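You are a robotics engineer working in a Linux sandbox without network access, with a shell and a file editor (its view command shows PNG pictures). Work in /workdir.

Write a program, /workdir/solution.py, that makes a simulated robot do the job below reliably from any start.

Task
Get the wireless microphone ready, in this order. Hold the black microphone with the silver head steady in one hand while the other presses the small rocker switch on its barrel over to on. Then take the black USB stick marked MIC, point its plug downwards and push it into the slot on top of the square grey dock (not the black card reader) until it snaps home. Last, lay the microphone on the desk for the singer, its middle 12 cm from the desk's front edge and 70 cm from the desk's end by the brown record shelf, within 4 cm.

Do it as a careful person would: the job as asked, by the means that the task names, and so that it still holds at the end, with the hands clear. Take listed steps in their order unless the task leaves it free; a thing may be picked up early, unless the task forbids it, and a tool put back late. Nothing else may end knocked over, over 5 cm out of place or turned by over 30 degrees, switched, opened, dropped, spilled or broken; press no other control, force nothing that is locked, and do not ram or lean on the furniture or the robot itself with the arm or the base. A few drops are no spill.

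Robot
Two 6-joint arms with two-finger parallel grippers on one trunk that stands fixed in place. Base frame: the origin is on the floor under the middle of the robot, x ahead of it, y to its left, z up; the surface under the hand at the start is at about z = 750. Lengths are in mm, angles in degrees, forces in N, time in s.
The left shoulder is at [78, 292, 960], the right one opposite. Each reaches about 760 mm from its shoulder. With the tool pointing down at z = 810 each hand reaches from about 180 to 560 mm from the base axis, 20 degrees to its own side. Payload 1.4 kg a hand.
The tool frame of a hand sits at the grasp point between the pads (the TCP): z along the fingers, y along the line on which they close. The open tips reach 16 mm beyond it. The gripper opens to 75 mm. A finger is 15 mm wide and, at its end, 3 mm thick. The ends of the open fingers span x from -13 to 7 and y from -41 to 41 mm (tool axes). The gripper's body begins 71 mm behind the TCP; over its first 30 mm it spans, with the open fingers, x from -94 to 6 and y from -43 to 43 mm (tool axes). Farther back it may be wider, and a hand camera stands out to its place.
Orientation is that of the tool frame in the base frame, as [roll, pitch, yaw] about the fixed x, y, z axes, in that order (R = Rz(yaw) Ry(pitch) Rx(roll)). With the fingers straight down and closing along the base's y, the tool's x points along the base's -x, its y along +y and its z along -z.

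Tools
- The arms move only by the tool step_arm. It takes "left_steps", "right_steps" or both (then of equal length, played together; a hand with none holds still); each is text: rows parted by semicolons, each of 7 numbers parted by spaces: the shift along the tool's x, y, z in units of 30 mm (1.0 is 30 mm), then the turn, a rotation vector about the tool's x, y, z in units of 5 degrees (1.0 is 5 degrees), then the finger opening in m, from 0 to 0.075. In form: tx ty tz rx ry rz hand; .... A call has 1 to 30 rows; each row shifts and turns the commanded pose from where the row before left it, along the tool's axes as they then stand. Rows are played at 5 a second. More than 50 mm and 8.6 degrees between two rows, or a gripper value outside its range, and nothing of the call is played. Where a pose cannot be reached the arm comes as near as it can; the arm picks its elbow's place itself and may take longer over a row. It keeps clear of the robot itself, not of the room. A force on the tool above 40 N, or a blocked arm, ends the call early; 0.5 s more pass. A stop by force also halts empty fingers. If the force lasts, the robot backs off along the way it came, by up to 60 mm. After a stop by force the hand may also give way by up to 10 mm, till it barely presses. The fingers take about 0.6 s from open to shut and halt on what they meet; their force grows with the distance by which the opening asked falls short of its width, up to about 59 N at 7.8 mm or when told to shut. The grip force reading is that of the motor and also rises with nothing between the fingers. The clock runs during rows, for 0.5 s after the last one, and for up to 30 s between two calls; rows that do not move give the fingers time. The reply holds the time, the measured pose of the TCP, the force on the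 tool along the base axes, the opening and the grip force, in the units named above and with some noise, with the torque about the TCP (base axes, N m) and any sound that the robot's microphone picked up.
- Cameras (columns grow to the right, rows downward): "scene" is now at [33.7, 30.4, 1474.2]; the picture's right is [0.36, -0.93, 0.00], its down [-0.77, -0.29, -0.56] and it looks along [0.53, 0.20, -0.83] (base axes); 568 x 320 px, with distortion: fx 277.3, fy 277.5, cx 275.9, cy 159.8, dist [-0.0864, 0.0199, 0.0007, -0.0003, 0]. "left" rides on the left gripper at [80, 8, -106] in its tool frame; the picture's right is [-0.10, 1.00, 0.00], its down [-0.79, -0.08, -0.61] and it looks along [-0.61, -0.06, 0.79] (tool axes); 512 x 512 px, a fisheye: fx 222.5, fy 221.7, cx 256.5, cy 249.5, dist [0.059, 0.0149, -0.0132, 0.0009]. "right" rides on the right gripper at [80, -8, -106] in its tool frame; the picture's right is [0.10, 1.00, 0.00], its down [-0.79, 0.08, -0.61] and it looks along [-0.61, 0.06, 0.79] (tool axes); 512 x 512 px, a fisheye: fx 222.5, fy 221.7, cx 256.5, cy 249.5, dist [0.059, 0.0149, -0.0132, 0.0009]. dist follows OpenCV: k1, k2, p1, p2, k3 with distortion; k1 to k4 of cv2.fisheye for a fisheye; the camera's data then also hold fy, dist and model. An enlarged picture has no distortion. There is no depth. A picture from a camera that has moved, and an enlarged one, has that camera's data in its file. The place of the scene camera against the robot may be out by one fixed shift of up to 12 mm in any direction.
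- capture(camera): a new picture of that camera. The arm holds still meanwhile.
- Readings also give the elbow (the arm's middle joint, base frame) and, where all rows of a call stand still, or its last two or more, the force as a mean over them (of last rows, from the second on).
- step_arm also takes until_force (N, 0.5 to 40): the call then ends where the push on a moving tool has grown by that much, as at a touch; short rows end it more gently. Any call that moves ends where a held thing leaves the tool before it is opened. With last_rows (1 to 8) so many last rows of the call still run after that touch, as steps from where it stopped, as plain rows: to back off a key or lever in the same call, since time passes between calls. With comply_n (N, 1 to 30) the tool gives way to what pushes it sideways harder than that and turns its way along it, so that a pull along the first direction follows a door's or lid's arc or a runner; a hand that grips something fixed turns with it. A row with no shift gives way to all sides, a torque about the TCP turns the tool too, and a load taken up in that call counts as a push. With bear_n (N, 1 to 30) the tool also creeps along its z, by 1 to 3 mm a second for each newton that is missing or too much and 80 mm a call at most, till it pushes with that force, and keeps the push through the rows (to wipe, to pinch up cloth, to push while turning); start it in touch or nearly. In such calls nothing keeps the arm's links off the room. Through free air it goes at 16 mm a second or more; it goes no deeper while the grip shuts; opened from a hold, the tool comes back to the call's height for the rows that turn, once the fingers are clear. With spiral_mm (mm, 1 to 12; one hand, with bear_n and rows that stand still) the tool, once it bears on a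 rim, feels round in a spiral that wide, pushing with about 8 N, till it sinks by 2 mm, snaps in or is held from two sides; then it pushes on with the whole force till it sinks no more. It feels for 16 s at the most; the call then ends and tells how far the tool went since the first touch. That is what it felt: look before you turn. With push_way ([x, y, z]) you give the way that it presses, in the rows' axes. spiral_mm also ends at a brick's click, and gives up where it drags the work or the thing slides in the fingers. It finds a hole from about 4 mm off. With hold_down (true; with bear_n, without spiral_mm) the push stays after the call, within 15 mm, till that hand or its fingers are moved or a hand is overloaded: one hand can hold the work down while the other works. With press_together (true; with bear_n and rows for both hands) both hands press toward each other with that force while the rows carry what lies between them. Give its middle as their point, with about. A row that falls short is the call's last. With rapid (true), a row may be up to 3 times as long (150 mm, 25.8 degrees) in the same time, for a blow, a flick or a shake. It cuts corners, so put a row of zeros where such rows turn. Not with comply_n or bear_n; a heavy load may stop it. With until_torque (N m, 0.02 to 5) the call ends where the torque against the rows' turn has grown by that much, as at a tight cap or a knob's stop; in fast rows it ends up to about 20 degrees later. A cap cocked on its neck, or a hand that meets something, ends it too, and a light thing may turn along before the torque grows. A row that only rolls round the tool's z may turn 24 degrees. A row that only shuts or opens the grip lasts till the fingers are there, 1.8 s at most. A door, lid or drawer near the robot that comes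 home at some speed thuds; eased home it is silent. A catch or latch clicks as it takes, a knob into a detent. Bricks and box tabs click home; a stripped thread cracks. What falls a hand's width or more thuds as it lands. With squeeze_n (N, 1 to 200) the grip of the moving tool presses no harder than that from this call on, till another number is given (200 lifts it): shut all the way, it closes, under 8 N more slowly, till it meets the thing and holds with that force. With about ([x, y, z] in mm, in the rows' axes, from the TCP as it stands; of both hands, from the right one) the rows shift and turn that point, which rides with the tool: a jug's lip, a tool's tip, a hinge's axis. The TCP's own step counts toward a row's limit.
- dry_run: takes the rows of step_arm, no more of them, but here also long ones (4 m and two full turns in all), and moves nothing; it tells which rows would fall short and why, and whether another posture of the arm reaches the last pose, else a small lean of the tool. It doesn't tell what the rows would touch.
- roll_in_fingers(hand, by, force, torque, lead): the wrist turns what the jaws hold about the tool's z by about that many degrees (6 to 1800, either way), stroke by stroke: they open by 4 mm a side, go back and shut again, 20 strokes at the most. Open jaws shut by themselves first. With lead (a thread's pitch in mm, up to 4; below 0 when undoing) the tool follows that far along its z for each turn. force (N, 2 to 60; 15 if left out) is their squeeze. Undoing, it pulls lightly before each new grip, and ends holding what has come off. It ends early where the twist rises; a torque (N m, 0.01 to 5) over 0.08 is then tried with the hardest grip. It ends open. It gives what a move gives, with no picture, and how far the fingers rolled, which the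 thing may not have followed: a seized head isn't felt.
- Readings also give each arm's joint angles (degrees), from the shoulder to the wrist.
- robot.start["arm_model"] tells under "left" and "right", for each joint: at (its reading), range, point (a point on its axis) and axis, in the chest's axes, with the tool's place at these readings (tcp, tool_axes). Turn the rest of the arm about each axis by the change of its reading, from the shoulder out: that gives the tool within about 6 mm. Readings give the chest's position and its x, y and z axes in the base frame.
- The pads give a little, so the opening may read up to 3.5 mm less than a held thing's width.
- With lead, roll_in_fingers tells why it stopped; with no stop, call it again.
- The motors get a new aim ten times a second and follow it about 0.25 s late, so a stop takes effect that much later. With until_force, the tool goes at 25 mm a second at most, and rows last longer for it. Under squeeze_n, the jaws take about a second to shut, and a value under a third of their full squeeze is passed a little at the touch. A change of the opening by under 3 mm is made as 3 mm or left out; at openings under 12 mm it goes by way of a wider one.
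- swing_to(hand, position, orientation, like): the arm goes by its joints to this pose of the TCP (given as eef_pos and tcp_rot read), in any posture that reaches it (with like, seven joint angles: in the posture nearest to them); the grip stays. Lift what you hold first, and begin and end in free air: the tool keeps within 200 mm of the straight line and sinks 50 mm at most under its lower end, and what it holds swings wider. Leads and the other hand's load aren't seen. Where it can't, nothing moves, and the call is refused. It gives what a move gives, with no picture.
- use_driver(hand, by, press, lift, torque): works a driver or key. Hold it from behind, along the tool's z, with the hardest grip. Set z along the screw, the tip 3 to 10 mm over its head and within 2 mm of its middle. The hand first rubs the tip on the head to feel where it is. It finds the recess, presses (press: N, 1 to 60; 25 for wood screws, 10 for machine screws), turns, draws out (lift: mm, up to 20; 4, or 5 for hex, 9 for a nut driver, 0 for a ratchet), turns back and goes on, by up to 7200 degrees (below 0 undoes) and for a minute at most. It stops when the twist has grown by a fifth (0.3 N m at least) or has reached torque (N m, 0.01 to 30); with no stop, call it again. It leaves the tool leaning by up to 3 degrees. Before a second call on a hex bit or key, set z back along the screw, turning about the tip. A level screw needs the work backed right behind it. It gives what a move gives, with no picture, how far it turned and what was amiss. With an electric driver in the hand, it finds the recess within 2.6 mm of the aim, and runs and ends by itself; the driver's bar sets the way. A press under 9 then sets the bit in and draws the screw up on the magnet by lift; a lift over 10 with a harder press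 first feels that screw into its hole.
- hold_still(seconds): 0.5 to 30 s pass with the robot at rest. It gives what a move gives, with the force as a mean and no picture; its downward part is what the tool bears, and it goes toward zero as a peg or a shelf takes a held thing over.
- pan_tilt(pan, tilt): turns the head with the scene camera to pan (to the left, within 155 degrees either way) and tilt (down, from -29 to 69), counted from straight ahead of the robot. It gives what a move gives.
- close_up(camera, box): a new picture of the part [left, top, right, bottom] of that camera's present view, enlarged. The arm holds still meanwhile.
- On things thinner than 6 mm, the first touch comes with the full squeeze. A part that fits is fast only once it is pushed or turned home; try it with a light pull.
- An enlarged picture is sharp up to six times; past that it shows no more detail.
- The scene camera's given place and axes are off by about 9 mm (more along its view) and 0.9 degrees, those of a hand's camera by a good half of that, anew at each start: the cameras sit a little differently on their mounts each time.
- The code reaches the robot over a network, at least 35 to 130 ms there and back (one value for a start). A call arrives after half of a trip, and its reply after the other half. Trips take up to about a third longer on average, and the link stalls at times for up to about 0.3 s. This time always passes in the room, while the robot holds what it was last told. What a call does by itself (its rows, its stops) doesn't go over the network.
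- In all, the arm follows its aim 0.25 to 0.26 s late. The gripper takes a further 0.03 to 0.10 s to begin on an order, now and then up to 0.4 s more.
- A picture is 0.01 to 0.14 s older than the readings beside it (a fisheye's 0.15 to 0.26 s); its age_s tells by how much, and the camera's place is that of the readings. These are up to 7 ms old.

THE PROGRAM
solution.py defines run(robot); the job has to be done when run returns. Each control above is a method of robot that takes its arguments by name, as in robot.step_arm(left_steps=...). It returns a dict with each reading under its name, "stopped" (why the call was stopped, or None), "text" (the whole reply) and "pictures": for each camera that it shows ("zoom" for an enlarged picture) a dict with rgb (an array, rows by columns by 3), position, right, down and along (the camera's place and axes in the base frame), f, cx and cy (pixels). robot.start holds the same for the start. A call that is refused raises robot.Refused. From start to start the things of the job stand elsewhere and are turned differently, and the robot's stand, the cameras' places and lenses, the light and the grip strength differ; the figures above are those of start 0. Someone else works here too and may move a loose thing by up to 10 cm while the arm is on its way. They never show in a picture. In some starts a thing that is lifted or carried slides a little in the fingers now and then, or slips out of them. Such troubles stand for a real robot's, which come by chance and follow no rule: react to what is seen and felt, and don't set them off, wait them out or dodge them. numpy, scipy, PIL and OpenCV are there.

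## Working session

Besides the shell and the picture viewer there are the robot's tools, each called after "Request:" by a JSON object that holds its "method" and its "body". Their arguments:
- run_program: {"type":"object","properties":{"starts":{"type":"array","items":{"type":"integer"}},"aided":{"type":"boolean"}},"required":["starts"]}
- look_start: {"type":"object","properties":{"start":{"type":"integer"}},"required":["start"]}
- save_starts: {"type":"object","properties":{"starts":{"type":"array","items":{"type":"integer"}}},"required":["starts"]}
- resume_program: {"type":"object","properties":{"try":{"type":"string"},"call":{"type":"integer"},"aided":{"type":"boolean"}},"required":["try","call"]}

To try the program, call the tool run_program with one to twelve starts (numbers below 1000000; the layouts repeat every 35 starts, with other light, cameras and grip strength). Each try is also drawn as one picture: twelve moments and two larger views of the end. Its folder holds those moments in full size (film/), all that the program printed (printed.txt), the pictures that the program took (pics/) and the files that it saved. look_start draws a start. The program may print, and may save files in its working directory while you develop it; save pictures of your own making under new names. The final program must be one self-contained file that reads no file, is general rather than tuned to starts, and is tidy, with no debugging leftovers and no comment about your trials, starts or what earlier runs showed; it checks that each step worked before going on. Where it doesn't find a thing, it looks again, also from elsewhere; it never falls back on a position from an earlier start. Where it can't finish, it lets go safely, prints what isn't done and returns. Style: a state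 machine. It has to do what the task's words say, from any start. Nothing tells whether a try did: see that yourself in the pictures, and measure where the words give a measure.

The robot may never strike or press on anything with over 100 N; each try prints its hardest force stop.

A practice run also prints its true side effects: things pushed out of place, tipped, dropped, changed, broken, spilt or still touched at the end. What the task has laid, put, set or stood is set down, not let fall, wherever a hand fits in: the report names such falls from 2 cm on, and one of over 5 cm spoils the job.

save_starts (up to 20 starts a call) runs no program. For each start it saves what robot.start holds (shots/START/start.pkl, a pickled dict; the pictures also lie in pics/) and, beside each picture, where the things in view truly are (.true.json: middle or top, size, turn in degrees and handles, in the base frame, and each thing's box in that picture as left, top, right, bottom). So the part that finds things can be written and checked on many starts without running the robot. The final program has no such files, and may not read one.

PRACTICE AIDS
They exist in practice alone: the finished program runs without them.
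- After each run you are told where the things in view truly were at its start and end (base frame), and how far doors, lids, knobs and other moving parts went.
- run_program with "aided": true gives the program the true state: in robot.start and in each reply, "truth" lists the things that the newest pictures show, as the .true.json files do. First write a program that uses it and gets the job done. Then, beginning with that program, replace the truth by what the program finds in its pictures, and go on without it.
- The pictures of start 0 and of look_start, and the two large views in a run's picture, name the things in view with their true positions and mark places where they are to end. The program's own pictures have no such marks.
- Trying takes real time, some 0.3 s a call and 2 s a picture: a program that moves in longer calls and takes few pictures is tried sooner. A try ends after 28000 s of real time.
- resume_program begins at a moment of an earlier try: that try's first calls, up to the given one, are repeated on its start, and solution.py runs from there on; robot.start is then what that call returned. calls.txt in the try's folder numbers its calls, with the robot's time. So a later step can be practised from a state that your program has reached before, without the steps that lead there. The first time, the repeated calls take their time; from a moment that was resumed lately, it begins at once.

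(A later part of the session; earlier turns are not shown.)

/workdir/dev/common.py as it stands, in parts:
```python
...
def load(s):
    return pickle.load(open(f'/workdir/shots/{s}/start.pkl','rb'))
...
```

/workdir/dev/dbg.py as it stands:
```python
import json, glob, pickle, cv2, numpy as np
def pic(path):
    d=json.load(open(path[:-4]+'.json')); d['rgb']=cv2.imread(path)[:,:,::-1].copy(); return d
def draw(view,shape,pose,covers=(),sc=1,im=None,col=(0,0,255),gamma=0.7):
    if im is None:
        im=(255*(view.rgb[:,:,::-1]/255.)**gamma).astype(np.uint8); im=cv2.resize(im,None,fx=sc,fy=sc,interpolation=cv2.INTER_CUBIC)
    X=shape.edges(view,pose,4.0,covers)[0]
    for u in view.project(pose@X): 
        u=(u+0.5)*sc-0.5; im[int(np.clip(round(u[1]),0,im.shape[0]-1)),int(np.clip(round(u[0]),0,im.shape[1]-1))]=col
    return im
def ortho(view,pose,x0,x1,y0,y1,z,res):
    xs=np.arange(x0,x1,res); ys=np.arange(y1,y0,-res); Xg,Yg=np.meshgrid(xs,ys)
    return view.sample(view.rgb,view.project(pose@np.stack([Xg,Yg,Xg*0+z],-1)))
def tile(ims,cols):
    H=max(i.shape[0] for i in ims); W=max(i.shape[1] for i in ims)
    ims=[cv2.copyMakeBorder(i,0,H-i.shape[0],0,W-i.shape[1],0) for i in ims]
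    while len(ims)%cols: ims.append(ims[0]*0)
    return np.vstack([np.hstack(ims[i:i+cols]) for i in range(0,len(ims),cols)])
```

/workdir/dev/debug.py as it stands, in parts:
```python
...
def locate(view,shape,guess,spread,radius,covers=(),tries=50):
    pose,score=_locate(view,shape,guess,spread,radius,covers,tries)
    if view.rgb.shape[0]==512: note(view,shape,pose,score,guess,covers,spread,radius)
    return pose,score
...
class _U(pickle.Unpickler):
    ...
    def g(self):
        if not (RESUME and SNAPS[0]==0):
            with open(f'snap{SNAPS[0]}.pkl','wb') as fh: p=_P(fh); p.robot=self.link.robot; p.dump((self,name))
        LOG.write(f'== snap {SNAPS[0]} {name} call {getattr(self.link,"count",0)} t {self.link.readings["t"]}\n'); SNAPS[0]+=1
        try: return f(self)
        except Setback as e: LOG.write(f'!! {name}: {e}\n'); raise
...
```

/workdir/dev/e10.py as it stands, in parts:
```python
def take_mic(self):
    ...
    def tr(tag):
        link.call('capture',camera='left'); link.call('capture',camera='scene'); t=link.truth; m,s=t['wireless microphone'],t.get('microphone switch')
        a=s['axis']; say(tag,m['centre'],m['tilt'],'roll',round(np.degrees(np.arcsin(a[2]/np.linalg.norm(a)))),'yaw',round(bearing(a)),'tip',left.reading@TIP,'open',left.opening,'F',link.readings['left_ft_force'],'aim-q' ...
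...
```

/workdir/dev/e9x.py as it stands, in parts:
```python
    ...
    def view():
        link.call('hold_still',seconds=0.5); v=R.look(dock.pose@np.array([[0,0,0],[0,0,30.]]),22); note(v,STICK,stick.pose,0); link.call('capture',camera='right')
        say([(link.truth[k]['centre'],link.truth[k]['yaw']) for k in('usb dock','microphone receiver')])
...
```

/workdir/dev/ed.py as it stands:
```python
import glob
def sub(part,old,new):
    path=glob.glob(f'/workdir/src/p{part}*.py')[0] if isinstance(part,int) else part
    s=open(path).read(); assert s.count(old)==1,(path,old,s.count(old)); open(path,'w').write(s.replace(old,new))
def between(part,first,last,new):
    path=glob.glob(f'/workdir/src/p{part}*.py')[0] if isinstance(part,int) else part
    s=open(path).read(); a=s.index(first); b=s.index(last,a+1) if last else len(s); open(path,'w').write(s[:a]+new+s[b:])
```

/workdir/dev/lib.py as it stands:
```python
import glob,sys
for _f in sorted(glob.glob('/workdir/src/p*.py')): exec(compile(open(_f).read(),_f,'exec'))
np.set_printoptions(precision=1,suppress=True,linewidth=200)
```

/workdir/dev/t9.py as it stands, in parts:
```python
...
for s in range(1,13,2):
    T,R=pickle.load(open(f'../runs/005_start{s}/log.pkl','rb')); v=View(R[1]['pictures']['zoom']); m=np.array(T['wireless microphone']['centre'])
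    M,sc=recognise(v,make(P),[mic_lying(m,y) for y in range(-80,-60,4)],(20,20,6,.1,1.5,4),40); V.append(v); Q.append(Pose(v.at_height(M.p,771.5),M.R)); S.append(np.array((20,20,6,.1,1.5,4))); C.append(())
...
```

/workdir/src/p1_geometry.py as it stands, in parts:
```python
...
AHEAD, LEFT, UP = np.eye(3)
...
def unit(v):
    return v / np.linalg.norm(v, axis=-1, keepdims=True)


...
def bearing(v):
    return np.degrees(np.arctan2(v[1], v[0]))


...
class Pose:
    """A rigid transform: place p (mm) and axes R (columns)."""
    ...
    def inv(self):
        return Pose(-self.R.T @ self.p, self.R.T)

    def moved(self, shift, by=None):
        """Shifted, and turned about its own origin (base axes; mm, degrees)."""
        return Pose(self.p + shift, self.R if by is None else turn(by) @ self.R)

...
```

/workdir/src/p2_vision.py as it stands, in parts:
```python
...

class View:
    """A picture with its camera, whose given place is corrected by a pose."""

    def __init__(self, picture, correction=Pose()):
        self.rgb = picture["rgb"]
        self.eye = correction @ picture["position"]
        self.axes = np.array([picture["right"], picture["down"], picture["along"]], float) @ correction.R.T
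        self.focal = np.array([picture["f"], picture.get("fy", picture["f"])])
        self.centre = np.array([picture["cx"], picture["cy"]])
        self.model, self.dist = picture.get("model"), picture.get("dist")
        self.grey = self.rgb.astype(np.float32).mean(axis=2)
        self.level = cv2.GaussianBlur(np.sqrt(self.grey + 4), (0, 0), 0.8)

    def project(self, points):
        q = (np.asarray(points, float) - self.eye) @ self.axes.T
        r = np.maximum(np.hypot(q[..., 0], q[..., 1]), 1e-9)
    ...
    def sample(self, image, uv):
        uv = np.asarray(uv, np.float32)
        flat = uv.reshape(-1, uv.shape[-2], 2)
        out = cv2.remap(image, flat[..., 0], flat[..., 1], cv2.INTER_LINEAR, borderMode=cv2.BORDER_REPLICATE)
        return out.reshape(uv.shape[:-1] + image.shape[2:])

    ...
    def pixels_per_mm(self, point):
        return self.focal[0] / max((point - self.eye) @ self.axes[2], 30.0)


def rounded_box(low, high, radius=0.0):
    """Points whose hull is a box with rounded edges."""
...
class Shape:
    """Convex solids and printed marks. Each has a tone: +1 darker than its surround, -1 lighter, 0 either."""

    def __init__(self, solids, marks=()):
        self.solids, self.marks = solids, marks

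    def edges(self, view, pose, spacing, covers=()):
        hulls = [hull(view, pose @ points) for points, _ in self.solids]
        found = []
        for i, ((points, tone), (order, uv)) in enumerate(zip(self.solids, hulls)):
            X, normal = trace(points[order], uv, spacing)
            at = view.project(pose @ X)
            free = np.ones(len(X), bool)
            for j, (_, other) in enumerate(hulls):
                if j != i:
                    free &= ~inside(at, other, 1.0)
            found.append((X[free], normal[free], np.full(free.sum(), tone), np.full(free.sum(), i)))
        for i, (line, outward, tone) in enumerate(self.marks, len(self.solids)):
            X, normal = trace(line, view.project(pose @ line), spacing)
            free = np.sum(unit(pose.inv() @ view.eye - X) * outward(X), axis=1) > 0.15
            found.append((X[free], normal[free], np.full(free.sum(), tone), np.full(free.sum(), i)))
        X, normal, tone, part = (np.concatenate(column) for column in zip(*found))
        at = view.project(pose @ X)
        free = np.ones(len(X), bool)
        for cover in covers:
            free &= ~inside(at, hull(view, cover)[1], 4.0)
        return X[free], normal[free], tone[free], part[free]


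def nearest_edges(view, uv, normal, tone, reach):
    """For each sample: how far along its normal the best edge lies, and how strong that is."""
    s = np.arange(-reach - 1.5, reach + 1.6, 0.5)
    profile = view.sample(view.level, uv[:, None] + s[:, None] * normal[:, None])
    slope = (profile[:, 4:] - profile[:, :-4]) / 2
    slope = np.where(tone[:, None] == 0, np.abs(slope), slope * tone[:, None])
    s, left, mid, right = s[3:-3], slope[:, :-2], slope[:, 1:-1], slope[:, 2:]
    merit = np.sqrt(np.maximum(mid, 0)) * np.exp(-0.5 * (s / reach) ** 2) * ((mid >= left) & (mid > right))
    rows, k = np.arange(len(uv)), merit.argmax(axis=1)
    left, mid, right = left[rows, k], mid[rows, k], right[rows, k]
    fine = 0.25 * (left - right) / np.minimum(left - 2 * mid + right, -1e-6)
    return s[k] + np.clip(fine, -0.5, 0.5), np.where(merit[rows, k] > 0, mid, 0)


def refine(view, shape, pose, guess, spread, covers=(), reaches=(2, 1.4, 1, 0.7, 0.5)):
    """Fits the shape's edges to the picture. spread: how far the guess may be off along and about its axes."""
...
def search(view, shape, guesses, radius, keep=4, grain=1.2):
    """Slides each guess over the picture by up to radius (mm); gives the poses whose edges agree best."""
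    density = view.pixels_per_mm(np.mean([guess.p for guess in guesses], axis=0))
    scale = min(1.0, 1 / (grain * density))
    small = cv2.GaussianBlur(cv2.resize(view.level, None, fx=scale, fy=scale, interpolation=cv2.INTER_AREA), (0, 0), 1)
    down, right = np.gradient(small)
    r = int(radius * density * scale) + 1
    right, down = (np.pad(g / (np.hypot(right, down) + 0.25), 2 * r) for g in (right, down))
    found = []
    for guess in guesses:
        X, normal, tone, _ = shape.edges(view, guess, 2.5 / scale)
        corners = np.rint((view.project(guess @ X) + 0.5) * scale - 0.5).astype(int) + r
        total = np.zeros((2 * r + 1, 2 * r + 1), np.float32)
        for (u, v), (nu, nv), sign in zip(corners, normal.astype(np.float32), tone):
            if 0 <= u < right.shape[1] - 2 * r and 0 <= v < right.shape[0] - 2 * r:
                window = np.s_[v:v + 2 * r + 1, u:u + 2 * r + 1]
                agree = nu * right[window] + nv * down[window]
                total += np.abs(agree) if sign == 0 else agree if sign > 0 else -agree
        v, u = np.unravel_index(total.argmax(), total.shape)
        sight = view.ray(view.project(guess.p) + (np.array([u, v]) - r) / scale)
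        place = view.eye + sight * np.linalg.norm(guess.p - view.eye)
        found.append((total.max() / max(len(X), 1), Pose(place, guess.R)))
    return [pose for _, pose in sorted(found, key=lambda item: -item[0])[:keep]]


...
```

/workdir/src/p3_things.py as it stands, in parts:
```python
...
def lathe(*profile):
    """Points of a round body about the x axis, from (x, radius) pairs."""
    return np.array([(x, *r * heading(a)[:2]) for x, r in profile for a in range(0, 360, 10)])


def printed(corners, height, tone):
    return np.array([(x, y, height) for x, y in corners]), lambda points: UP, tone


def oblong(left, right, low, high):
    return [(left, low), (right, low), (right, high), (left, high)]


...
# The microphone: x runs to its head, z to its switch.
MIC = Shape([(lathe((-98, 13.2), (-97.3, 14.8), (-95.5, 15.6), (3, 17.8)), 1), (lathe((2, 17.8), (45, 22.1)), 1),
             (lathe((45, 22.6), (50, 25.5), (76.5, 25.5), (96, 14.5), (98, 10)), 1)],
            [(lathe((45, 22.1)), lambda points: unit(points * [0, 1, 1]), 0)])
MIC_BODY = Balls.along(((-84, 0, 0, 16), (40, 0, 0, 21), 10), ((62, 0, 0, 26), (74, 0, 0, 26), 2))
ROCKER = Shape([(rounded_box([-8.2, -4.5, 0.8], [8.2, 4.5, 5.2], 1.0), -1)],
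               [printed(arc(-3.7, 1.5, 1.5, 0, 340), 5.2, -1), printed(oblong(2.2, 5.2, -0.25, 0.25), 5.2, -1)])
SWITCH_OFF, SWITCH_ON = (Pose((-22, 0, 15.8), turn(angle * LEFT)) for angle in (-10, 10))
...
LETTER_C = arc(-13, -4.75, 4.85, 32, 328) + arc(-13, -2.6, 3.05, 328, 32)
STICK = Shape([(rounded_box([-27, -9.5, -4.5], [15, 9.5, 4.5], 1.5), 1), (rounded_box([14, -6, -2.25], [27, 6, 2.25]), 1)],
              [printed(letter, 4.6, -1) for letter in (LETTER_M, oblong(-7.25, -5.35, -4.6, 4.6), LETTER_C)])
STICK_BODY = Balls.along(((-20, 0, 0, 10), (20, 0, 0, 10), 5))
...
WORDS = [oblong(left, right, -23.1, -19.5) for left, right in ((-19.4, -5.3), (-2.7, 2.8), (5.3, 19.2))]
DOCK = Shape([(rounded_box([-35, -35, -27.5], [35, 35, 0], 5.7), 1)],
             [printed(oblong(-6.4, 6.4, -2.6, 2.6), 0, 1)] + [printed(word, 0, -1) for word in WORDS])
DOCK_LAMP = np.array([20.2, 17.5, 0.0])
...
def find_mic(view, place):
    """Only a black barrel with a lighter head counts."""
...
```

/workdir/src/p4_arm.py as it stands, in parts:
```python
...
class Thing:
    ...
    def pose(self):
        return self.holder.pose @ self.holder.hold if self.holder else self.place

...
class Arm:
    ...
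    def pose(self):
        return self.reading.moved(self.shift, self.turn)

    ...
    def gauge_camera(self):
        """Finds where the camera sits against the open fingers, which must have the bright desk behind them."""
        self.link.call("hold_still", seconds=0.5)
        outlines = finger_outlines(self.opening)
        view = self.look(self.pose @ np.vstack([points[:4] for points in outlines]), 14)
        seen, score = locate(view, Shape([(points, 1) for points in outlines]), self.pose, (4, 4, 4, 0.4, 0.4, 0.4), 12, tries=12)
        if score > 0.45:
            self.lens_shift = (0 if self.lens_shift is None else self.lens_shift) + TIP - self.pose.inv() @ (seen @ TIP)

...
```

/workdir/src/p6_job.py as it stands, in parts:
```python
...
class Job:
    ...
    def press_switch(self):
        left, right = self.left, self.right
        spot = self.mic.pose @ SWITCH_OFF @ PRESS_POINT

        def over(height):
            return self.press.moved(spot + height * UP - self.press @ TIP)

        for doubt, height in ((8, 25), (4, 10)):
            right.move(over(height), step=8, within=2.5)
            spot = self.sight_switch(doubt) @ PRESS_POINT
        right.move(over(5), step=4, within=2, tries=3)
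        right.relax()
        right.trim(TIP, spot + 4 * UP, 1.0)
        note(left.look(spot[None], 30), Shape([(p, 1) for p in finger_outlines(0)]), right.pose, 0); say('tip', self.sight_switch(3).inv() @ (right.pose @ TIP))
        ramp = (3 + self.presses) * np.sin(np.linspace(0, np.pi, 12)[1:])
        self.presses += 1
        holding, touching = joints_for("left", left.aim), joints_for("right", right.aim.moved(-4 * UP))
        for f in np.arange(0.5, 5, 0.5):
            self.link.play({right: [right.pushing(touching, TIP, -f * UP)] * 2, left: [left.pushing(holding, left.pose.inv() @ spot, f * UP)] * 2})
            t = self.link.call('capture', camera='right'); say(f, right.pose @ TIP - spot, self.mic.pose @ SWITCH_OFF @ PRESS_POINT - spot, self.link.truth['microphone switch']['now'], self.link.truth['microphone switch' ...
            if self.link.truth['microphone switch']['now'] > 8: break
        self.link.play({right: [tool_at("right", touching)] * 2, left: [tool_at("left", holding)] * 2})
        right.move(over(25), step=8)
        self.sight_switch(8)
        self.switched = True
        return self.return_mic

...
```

View /workdir/dev/v.png

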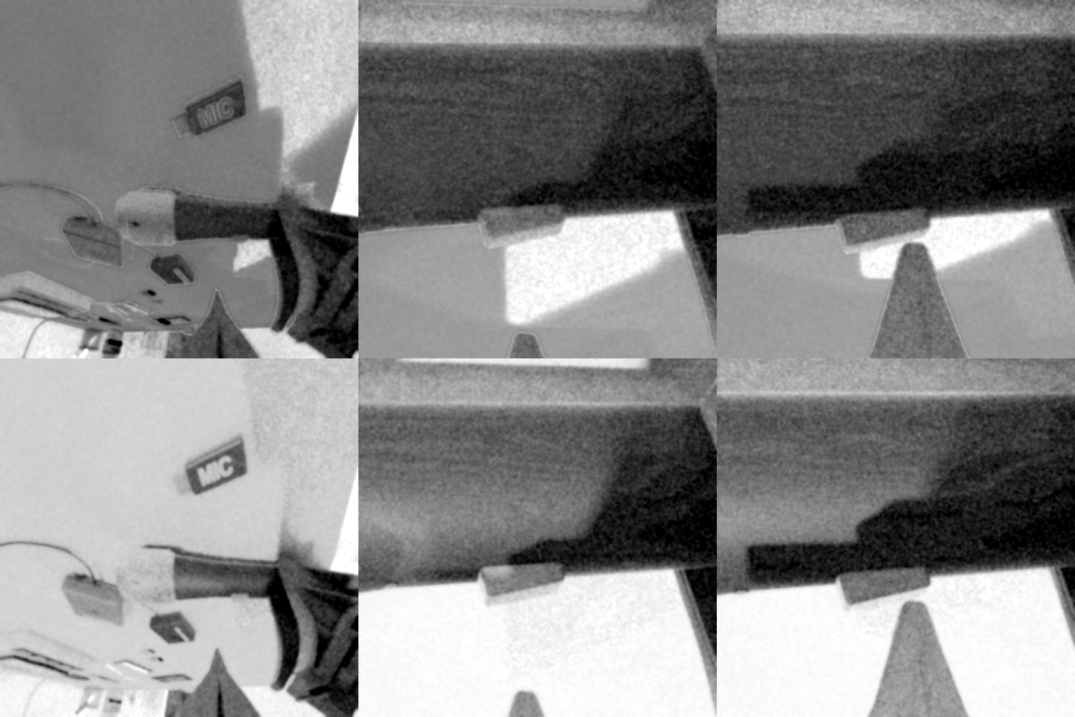

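```bash
cd /workdir/dev && ls ../runs/005_start1/pics | head -20; cat > t11.py <<'EOF'
from lib import *
import pickle,glob
from dbg import *
ims=[]
for s in range(1,13):
    f=sorted(glob.glob(f'../runs/005_start{s}/pics/*zoom*.png'))[0]
    rgb=cv2.imread(f)[:,:,::-1].astype(np.float32); b=cv2.GaussianBlur(rgb,(0,0),1.5)+3
    c=np.log(b[...,0]/b[...,2]); m=np.median(c); print(s,round(float(m),2),rgb.shape,np.percentile(c,[3,10,90]).round(2).tolist())
    ims.append(cv2.resize(np.vstack([rgb[:,:,::-1].astype(np.uint8),cv2.cvtColor(np.uint8(np.clip((c-m)/0.7+0.6,0,1)*255),cv2.COLOR_GRAY2BGR)]),None,fx=.42,fy=.42,interpolation=cv2.INTER_AREA))
cv2.imwrite('v.png',tile(ims,6))
EOF
python3 t11.py
```

```text
000_left.json
000_left.png
000_right.json
000_right.png
000_scene.json
000_scene.png
006_scene.json
006_scene.png
007_zoom.json
007_zoom.png
008_zoom.json
008_zoom.png
009_zoom.json
009_zoom.png
1 0.41 (319, 568, 3) [0.25, 0.3, 0.43]
2 0.28 (319, 568, 3) [0.13, 0.21, 0.31]
3 0.39 (319, 568, 3) [0.22, 0.3, 0.43]
4 0.44 (319, 568, 3) [0.29, 0.31, 0.47]
5 0.35 (319, 568, 3) [0.19, 0.21, 0.39]
6 0.37 (319, 568, 3) [0.23, 0.27, 0.43]
7 0.39 (319, 568, 3) [0.23, 0.26, 0.41]
8 0.38 (319, 568, 3) [0.23, 0.27, 0.43]
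9 0.47 (319, 568, 3) [0.32, 0.34, 0.5]
10 0.39 (319, 568, 3) [0.24, 0.31, 0.45]
11 0.38 (319, 568, 3) [0.21, 0.27, 0.43]
12 0.39 (319, 568, 3) [0.22, 0.24, 0.43]
```

View /workdir/dev/v.png

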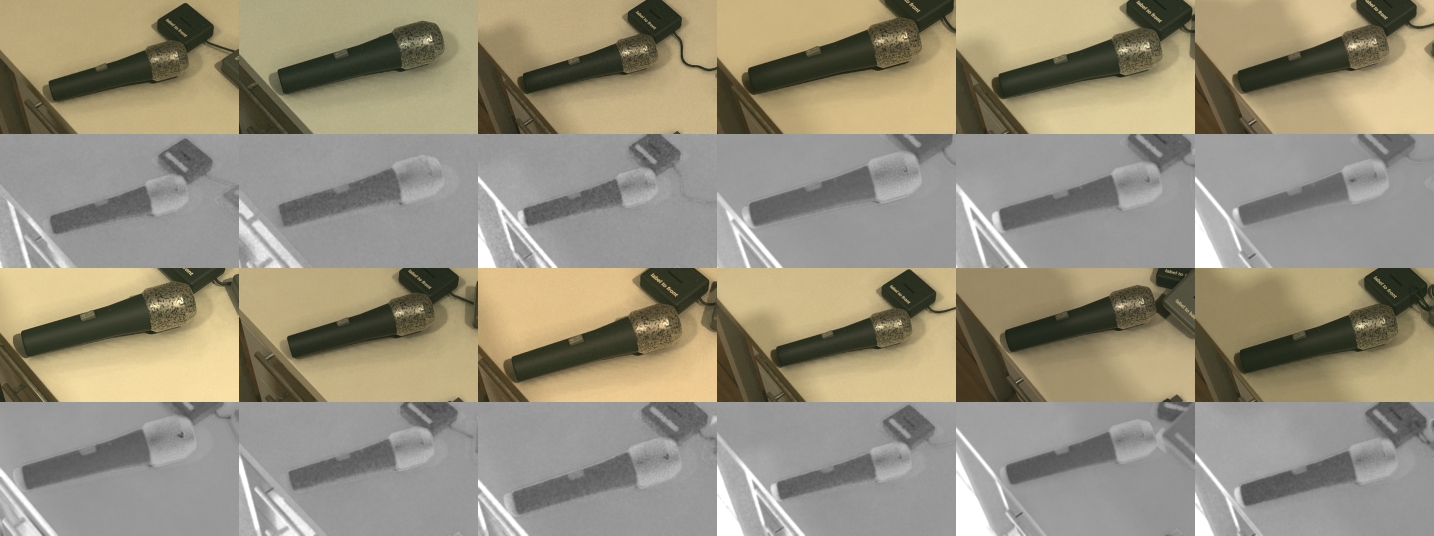

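```bash
cd /workdir/dev && cat > /tmp/ed1.py <<'EOF'
from ed import *
sub(2,'''class View:
    """A picture with its camera, whose given place is corrected by a pose."""
''','''# How a part stands out from its surround. Hue is used where shadows would mislead.
DARK, LIGHT, EITHER, COOL, WARM = 1, -1, 0, 2, -2


class View:
    """A picture with its camera, whose given place is corrected by a pose."""
''')
sub(2,'''        self.level = cv2.GaussianBlur(np.sqrt(self.grey + 4), (0, 0), 0.8)
''','''        self.level = cv2.GaussianBlur(np.sqrt(self.grey + 4), (0, 0), 0.8)
        red, _, blue = cv2.split(cv2.GaussianBlur(self.rgb.astype(np.float32), (0, 0), 1.5) + 3)
        self.warmth = 8 * np.log(red / blue)
''')
sub(2,'''    """Convex solids and printed marks. Each has a tone: +1 darker than its surround, -1 lighter, 0 either."""''','''    """Convex solids and printed marks, each with its tone."""''')
sub(2,'''    profile = view.sample(view.level, uv[:, None] + s[:, None] * normal[:, None])
    slope = (profile[:, 4:] - profile[:, :-4]) / 2
    slope = np.where(tone[:, None] == 0, np.abs(slope), slope * tone[:, None])
''','''    across, tone = uv[:, None] + s[:, None] * normal[:, None], tone[:, None]
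    profile = np.where(np.abs(tone) == COOL, view.sample(view.warmth, across), view.sample(view.level, across))
    slope = (profile[:, 4:] - profile[:, :-4]) / 2
    slope = np.where(tone == EITHER, np.abs(slope), slope * np.sign(tone))
''')
between(2,'''    small = cv2.GaussianBlur(cv2.resize(view.level''','''    found = []
    for guess in guesses''','''    r = int(radius * density * scale) + 1
    fields = []
    for image in (view.level, view.warmth):
        small = cv2.GaussianBlur(cv2.resize(image, None, fx=scale, fy=scale, interpolation=cv2.INTER_AREA), (0, 0), 1)
        slopes = np.gradient(small)
        fields.append([np.pad(slope / (np.hypot(*slopes) + 0.25), 2 * r) for slope in slopes])
''')
sub(2,'''normal.astype(np.float32), tone):
''','''normal.astype(np.float32), tone):
            down, right = fields[abs(sign) // COOL]
''')
sub(2,"np.abs(agree) if sign == 0 else","np.abs(agree) if sign == EITHER else")
between(3,'MIC = Shape(','MIC_BODY','''MIC = Shape([(lathe((-98, 13.2), (-97.3, 14.8), (-95.5, 15.6), (3, 17.8)), COOL), (lathe((2, 17.8), (45, 22.1)), COOL),
             (lathe((45, 22.6), (50, 25.5), (76.5, 25.5), (96, 14.5), (98, 10)), WARM)],
            [(lathe((45, 22.1)), lambda points: unit(points * [0, 1, 1]), EITHER)])
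''')
EOF
PYTHONPATH=. python3 /tmp/ed1.py; cat > t10.py <<'EOF'
from lib import *
import pickle,time
from dbg import *
F=pickle.load(open('../runs/029_start0/fits.pkl','rb')); ims=[]
for k in (2,3,4,6,8,11,13,15,17):
    f=F[k]; v=View(f['pic']); g=Pose(*f['guess']); cv=f['covers']; d=35; a=1+d/9
    M,sc=locate(v,MIC,g,(d/3,d/3,d/3,.1,a,a),d,cv)
    print(k,round(sc,2),M.p,M.R[:,0]*100,'old',f['pose'][0],round(f['score'],2))
    ims.append(draw(v,MIC,M,cv,gamma=0.5)[60:460])
cv2.imwrite('v.png',tile(ims,3))
EOF
python3 t10.py
```

```text
2 0.75 [573.1 121.3 766.3] [ 32.7 -93.9  10.7] old [572.4 117.7 766.8] 0.72
3 0.64 [549.4 118.5 773. ] [ 34.8 -93.3   9.2] old [549.2 114.5 771.5] 0.56
4 0.42 [501.3  59.9 789.5] [ 33.1 -93.   15.7] old [499.7  61.4 788.4] 0.8
6 0.39 [514.9  34.  786.9] [ 38.6 -91.   15.4] old [500.2  40.1 793. ] 0.41
8 0.43 [521.1  28.5 787.7] [ 39.4 -90.1  18.2] old [501.1  37.7 791.8] 0.37
11 0.42 [519.7  26.5 787.9] [ 35.7 -91.9  16.9] old [500.9  35.5 792.8] 0.42
13 0.47 [527.6  23.7 797.1] [ 33.7 -91.7  21.3] old [504.2  39.9 795.2] 0.41
15 0.44 [531.4   5.9 806.4] [ 35.1 -91.1  21.5] old [509.2  31.3 807.7] 0.49
17 0.72 [563.8 113.  774.7] [ 30.5 -95.    6.4] old [562.3 112.9 774.3] 0.7
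```

View /workdir/dev/v.png

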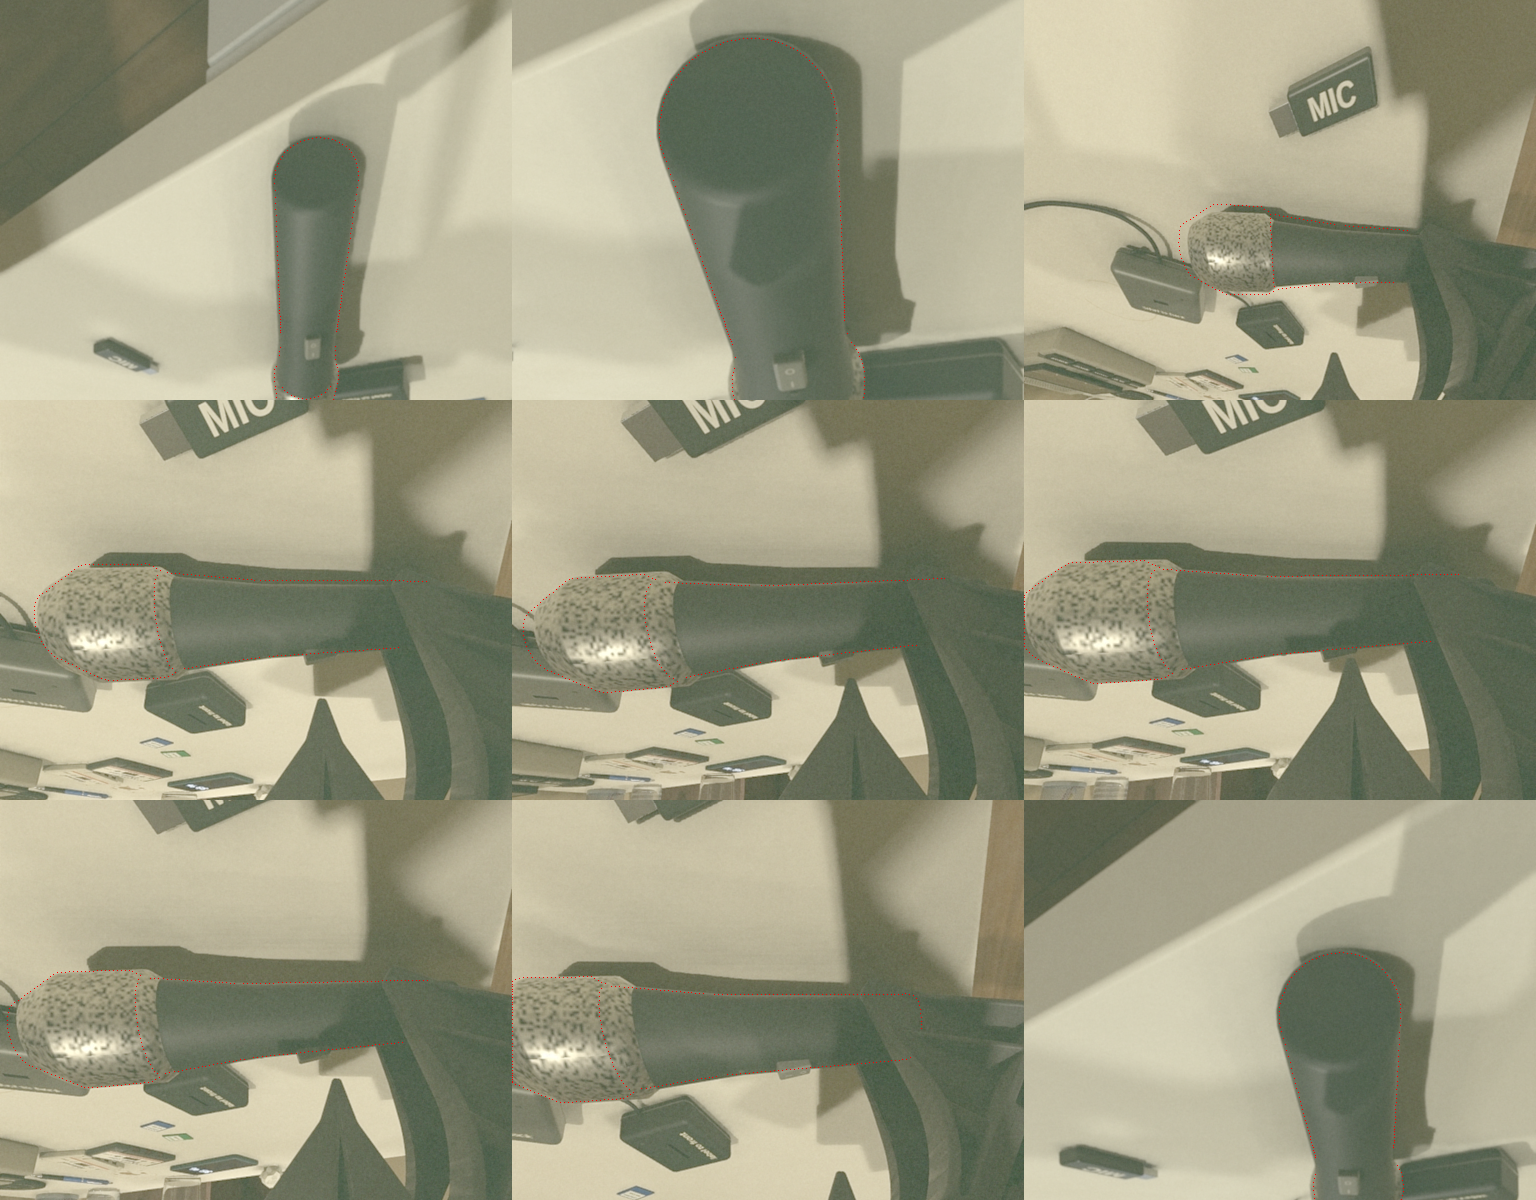

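```bash
cd /workdir/dev && cat > /tmp/ed1.py <<'EOF'
from ed import *
import re
sub(2,'''# How a part stands out from its surround. Hue is used where shadows would mislead.
DARK, LIGHT, EITHER, COOL, WARM = 1, -1, 0, 2, -2
''','''# How a part stands out from its surround, as (by hue, sense). Hue is used where shadows would mislead.
DARK, LIGHT, OTHER_LEVEL, COOL, WARM, OTHER_HUE = (0, 1), (0, -1), (0, 0), (1, 1), (1, -1), (1, 0)
''')
s=open('../src/p2_vision.py').read().replace("np.full(free.sum(), tone)","np.tile(tone, (free.sum(), 1))"); open('../src/p2_vision.py','w').write(s)
between(2,'''    across, tone = uv''','''    s, left, mid''','''    across, by_hue, sense = uv[:, None] + s[:, None] * normal[:, None], tone[:, :1], tone[:, 1:]
    profile = np.where(by_hue, view.sample(view.warmth, across), view.sample(view.level, across))
    slope = (profile[:, 4:] - profile[:, :-4]) / 2
    slope = np.where(sense, slope * sense, np.abs(slope))
''')
sub(2,'''sign in zip(corners, normal.astype(np.float32), tone):
            down, right = fields[abs(sign) // COOL]
''','''(by_hue, sense) in zip(corners, normal.astype(np.float32), tone.tolist()):
            down, right = fields[by_hue]
''')
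sub(2,"np.abs(agree) if sign == EITHER else agree if sign > 0 else -agree","agree * sense if sense else np.abs(agree)")
sub(3,"[0, 1, 1]), EITHER)])","[0, 1, 1]), OTHER_HUE)])")
sub(3,"1.0), -1)],","1.0), LIGHT)],")
sub(3,"5.2, -1), printed(oblong(2.2, 5.2, -0.25, 0.25), 5.2, -1)])","5.2, LIGHT), printed(oblong(2.2, 5.2, -0.25, 0.25), 5.2, LIGHT)])")
sub(3,"1.5), 1), (rounded_box([14, -6, -2.25], [27, 6, 2.25]), 1)],","1.5), DARK), (rounded_box([14, -6, -2.25], [27, 6, 2.25]), DARK)],")
sub(3,"4.6, -1) for","4.6, LIGHT) for")
sub(3,"5.7), 1)],","5.7), DARK)],")
sub(3,"2.6), 0, 1)] + [printed(word, 0, -1)","2.6), 0, DARK)] + [printed(word, 0, LIGHT)")
sub(4,"Shape([(points, 1) for","Shape([(points, DARK) for")
s=open('../src/p6_job.py').read().replace("Shape([(p, 1) for","Shape([(p, DARK) for"); open('../src/p6_job.py','w').write(s)
EOF
PYTHONPATH=. python3 /tmp/ed1.py; sed -i 's/for k in (2,3,4,6,8,11,13,15,17)/for k in (4,6,8,11,13,15)/; s/\[60:460\]/[180:400]/' t10.py; python3 t10.py
```

```text
4 0.49 [506.9  61.8 781.5] [ 36.  -92.3  13.3] old [499.7  61.4 788.4] 0.8
6 0.36 [520.6  29.2 786.1] [ 40.2 -90.4  14.6] old [500.2  40.1 793. ] 0.41
8 0.37 [520.7  28.9 787.7] [ 39.1 -90.2  18.4] old [501.1  37.7 791.8] 0.37
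11 0.36 [519.7  25.7 788.2] [ 37.1 -91.4  16.1] old [500.9  35.5 792.8] 0.42
13 0.42 [527.9  23.3 797.1] [ 34.5 -91.5  20.9] old [504.2  39.9 795.2] 0.41
15 0.48 [532.3  16.6 798.7] [ 38.7 -90.6  17.1] old [509.2  31.3 807.7] 0.49
```

View /workdir/dev/v.png

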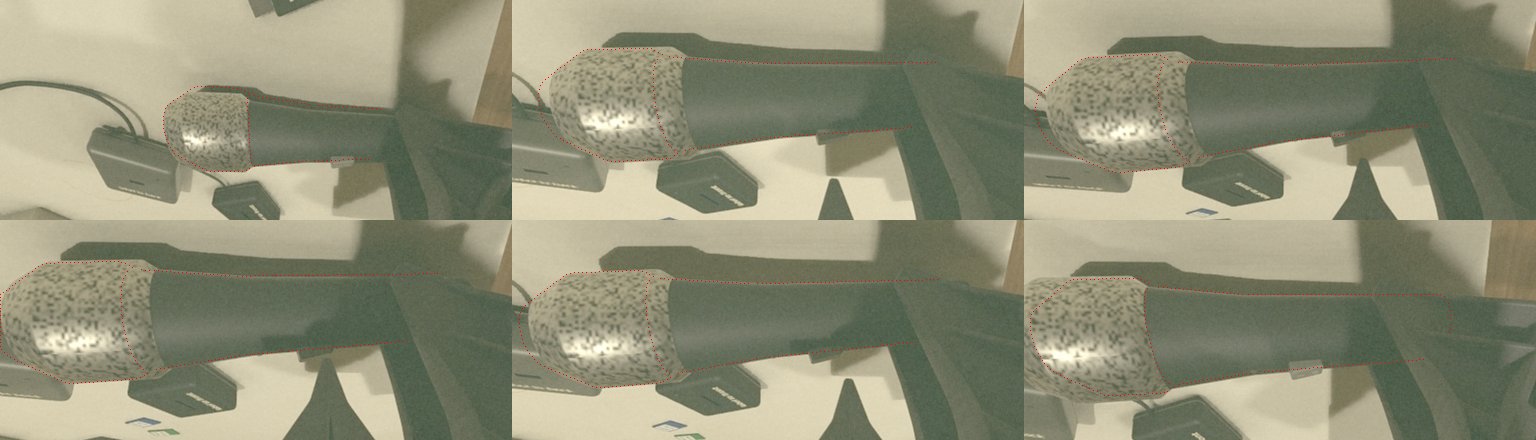

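```bash
cd /workdir/dev && cat > t10.py <<'EOF'
from lib import *
import pickle,time
from dbg import *
F=pickle.load(open('../runs/029_start0/fits.pkl','rb')); ims=[]
for k in (4,6,11):
    f=F[k]; v=View(f['pic']); g=Pose(*f['guess']); cv=f['covers']; d=35; a=1+d/9
    M,sc=locate(v,MIC,g,(d/3,d/3,d/3,.1,a,a),d,cv)
    for sh in (0,-9) if k>4 else (0,):
        M2,sc2=refine(v,MIC,M@Pose(sh*AHEAD),g,(d/3,d/3,d/3,.1,a,a),cv)
        X,n,t,part=MIC.edges(v,M2,4.0,cv); gap,st=nearest_edges(v,v.project(M2@X),n,t,2)
        print(k,sh,round(sc2,2),M2.p,M2.R[:,0]*100,[(int((part==i).sum()),round(float(np.median(st[part==i])),2)) for i in range(4)],v.pixels_per_mm(M2.p))
    w=cv2.cvtColor(np.uint8(np.clip((v.warmth-np.median(v.warmth))/4+.55,0,1)*255),cv2.COLOR_GRAY2BGR)
    ims.append(draw(v,MIC,M2,cv,sc=2,im=cv2.resize(w,None,fx=2,fy=2))[400:780])
cv2.imwrite('v.png',tile(ims,1))
EOF
python3 t10.py
```

```text
4 0 0.48 [507.   61.8 781.4] [ 36.  -92.3  13.4] [(30, 0.17), (30, 0.21), (56, 0.09), (17, 0.24)] 1.40355706103523
6 0 0.35 [520.2  29.9 786. ] [ 39.6 -90.6  15.2] [(82, 0.09), (42, 0.12), (81, 0.1), (25, 0.04)] 1.9966768315988395
6 -9 0.36 [521.4  35.9 782.2] [ 40.4 -90.5  13.7] [(74, 0.11), (40, 0.15), (77, 0.02), (24, 0.04)] 1.9406379505433144
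11 0 0.31 [516.6  25.8 789.4] [ 38.1 -91.1  15.6] [(91, 0.08), (46, 0.03), (92, 0.08), (28, 0.04)] 2.1961556226299694
11 -9 0.31 [510.7  35.3 788.5] [ 36.9 -91.5  16.3] [(78, 0.07), (47, 0.0), (92, 0.05), (27, 0.2)] 2.205575481006472
```

View /workdir/dev/v.png

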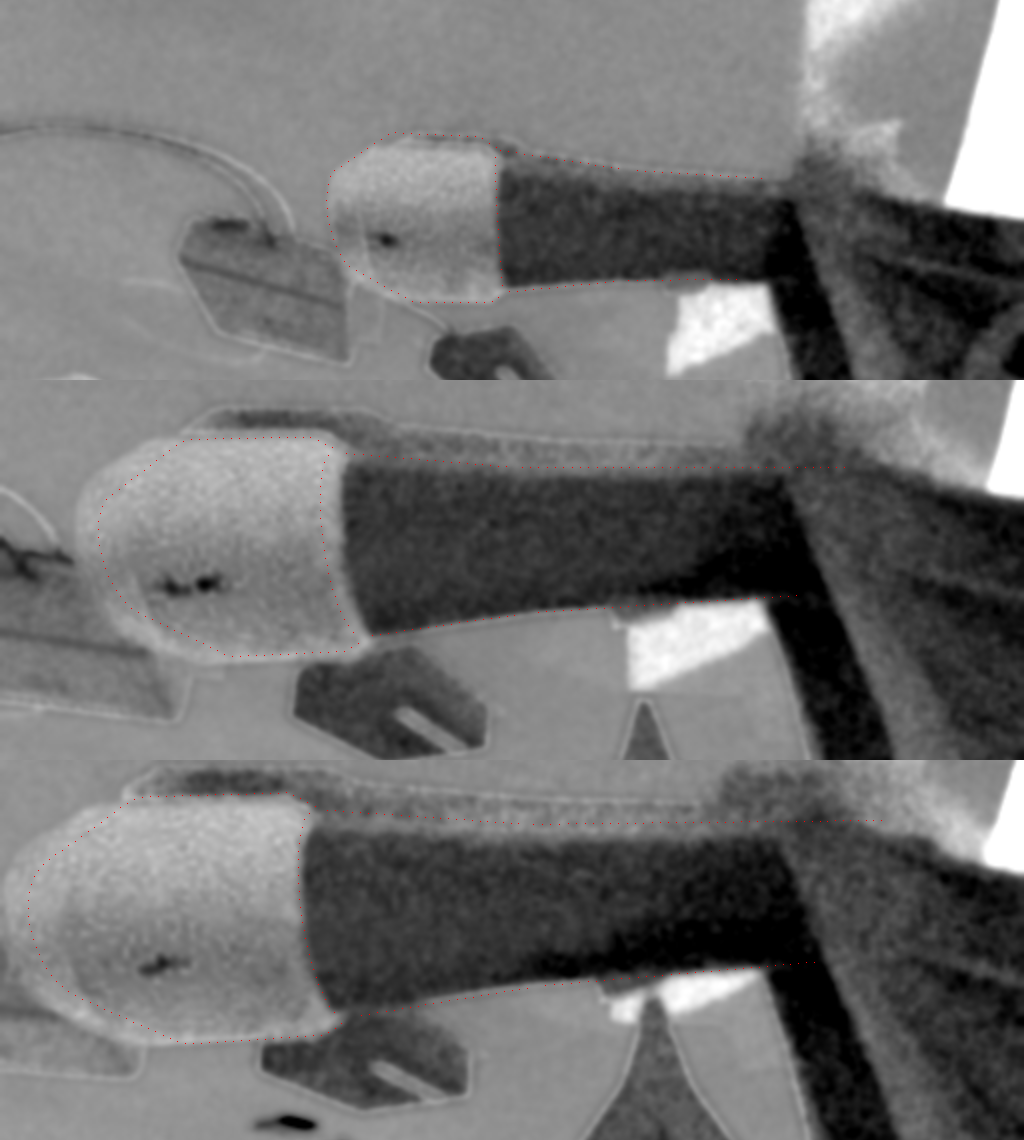

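```bash
cd /workdir/dev && cat > t10.py <<'EOF'
from lib import *
import pickle,time
from dbg import *
F=pickle.load(open('../runs/029_start0/fits.pkl','rb')); ims=[]
for k in (4,6,11):
    f=F[k]; v=View(f['pic']); g=Pose(*f['pose']); cv=f['covers']; res=[]
    ring=g@Pose(45*AHEAD); ray=unit(ring.p-v.eye); ax=np.cross(ray,g.R[:,0])
    for yaw in range(-20,21,5):
      for d in range(-5,26,5):
        s=ring.moved(d*ray,yaw*unit(ax))@Pose(-45*AHEAD)
        for st in search(v,MIC,[s],8,1,0.8):
            M,sc=refine(v,MIC,st,s,(5,5,5,.1,5,5),cv); res.append((sc,yaw,d,M))
    res.sort(key=lambda r:-r[0])
    for sc,yaw,d,M in res[:4]: print(k,round(sc,2),yaw,d,M.p,M.R[:,0]*100)
    ims.append(draw(v,MIC,res[0][3],cv,sc=2,gamma=.5)[400:780])
cv2.imwrite('v.png',tile(ims,1))
EOF
python3 t10.py
```

```text
4 0.55 -15 25 [508.4  65.5 778.3] [ 54.6 -82.8 -13.1]
4 0.53 -5 15 [507.5  64.1 779.7] [ 44.2 -89.7   0. ]
4 0.53 -5 20 [510.5  64.9 776.4] [ 46.1 -88.7  -0.1]
4 0.53 -5 10 [505.8  64.  781.5] [ 44.6 -89.5  -0.9]
6 0.44 0 25 [520.8  39.3 780.6] [ 34.  -92.5  17. ]
6 0.44 10 20 [525.9  37.4 778.8] [ 21.9 -94.2  25.6]
6 0.43 0 20 [519.8  39.4 781.2] [ 34.7 -92.3  16.6]
6 0.42 5 25 [527.7  39.4 776.8] [ 33.1 -92.6  18. ]
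11 0.42 15 10 [522.2  32.9 783.3] [ 18.4 -94.2  28. ]
11 0.42 15 15 [526.1  32.5 781.7] [ 16.3 -94.7  27.8]
11 0.4 15 20 [530.2  32.2 780. ] [ 16.6 -94.1  29.5]
11 0.4 10 -5 [500.5  33.9 791.5] [ 24.5 -94.   23.9]
```

View /workdir/dev/v.png

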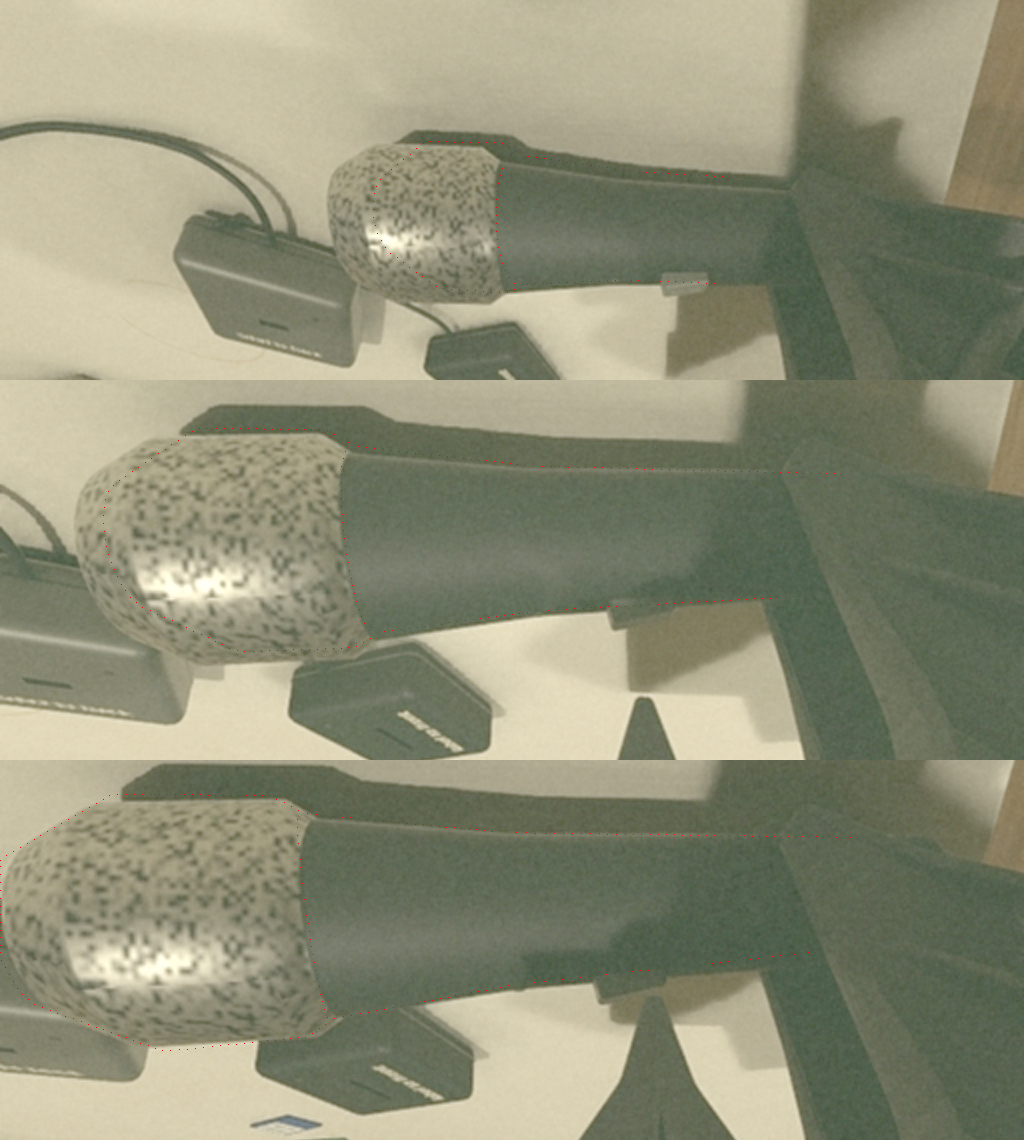

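```bash
cd /workdir/dev && cat > t12.py <<'EOF'
from lib import *
import pickle,glob
from dbg import *
acc=[];accw=[]
for s in range(1,13):
    T,_=pickle.load(open(f'../runs/005_start{s}/log.pkl','rb'))
    m=T['wireless microphone']; sw=T['microphone switch']
    v=View(pic(sorted(glob.glob(f'../runs/005_start{s}/pics/*zoom*.png'))[0]))
    M,sc=find_mic(v,np.array(m['centre'],float))
    c=np.array(m['centre'],float)
    if s==1: print(m,sw)
    print(s,round(sc,2),M.p-c,round(bearing(M.R[:,0]),1),m['yaw'],M.inv()@(np.array(sw['centre'])+M.p-c))
    x=M.R[:,0]; n=unit(v.eye-M.p); y=unit(np.cross(n,x))
    P=Pose(M.p,np.column_stack([x,y,np.cross(x,y)]))
    xs=np.arange(-110,110,.2); ys=np.arange(35,-35,-.2); X,Y=np.meshgrid(xs,ys); uv=v.project(P@np.stack([X,Y,X*0],-1))
    acc.append(v.sample(v.level,uv)/np.median(v.level)); accw.append(v.sample(v.warmth,uv)-np.median(v.warmth))
a=np.uint8(np.clip(np.mean(acc,0)*220,0,255)); w=np.uint8(np.clip(np.mean(accw,0)/3+.55,0,1)*255)
out=[]
for im in (a,w):
    im=cv2.cvtColor(im,cv2.COLOR_GRAY2BGR)
    for pts,_ in MIC.solids:
        for p in pts:
            if abs(p[2])<1e-6: cv2.circle(im,(int((p[0]+110)*5),int((35-p[1])*5)),2,(0,0,255),-1)
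    for x in range(-100,101,10): cv2.putText(im,str(x),((x+110)*5-10,345),0,.35,(255,0,0)); im[330:336,(x+110)*5]=(255,0,0)
    out.append(im)
cv2.imwrite('v.png',np.vstack(out))
EOF
python3 t12.py
```

```text
{'name': 'wireless microphone', 'centre': [593.0, 101.0, 772.0], 'size': [51.0, 51.0, 196.0], 'yaw': -135.0, 'tilt': 86, 'foot_top_z': [736.0, 808.0]} {'name': 'microphone switch', 'centre': [587.0, 124.0, 787.0], 'handles': [[589.0, 120.0, 792.0]], 'moves': 'turns', 'axis': [0.93, 0.34, -0.16], 'pivot': [587.0, 124.0, 786.0], 'now': -10.0, 'shut_open': [-10.0, 10.0]}
1 0.45 [-8.7  0.7 -0.5] -70.9 -135.0 [-22.6   1.8  16.7]Traceback (most recent call last):
  File "/workdir/dev/t12.py", line 7, in <module>
    m=T['wireless microphone']; sw=T['microphone switch']
                                   ~^^^^^^^^^^^^^^^^^^^^^
KeyError: 'microphone switch'
```

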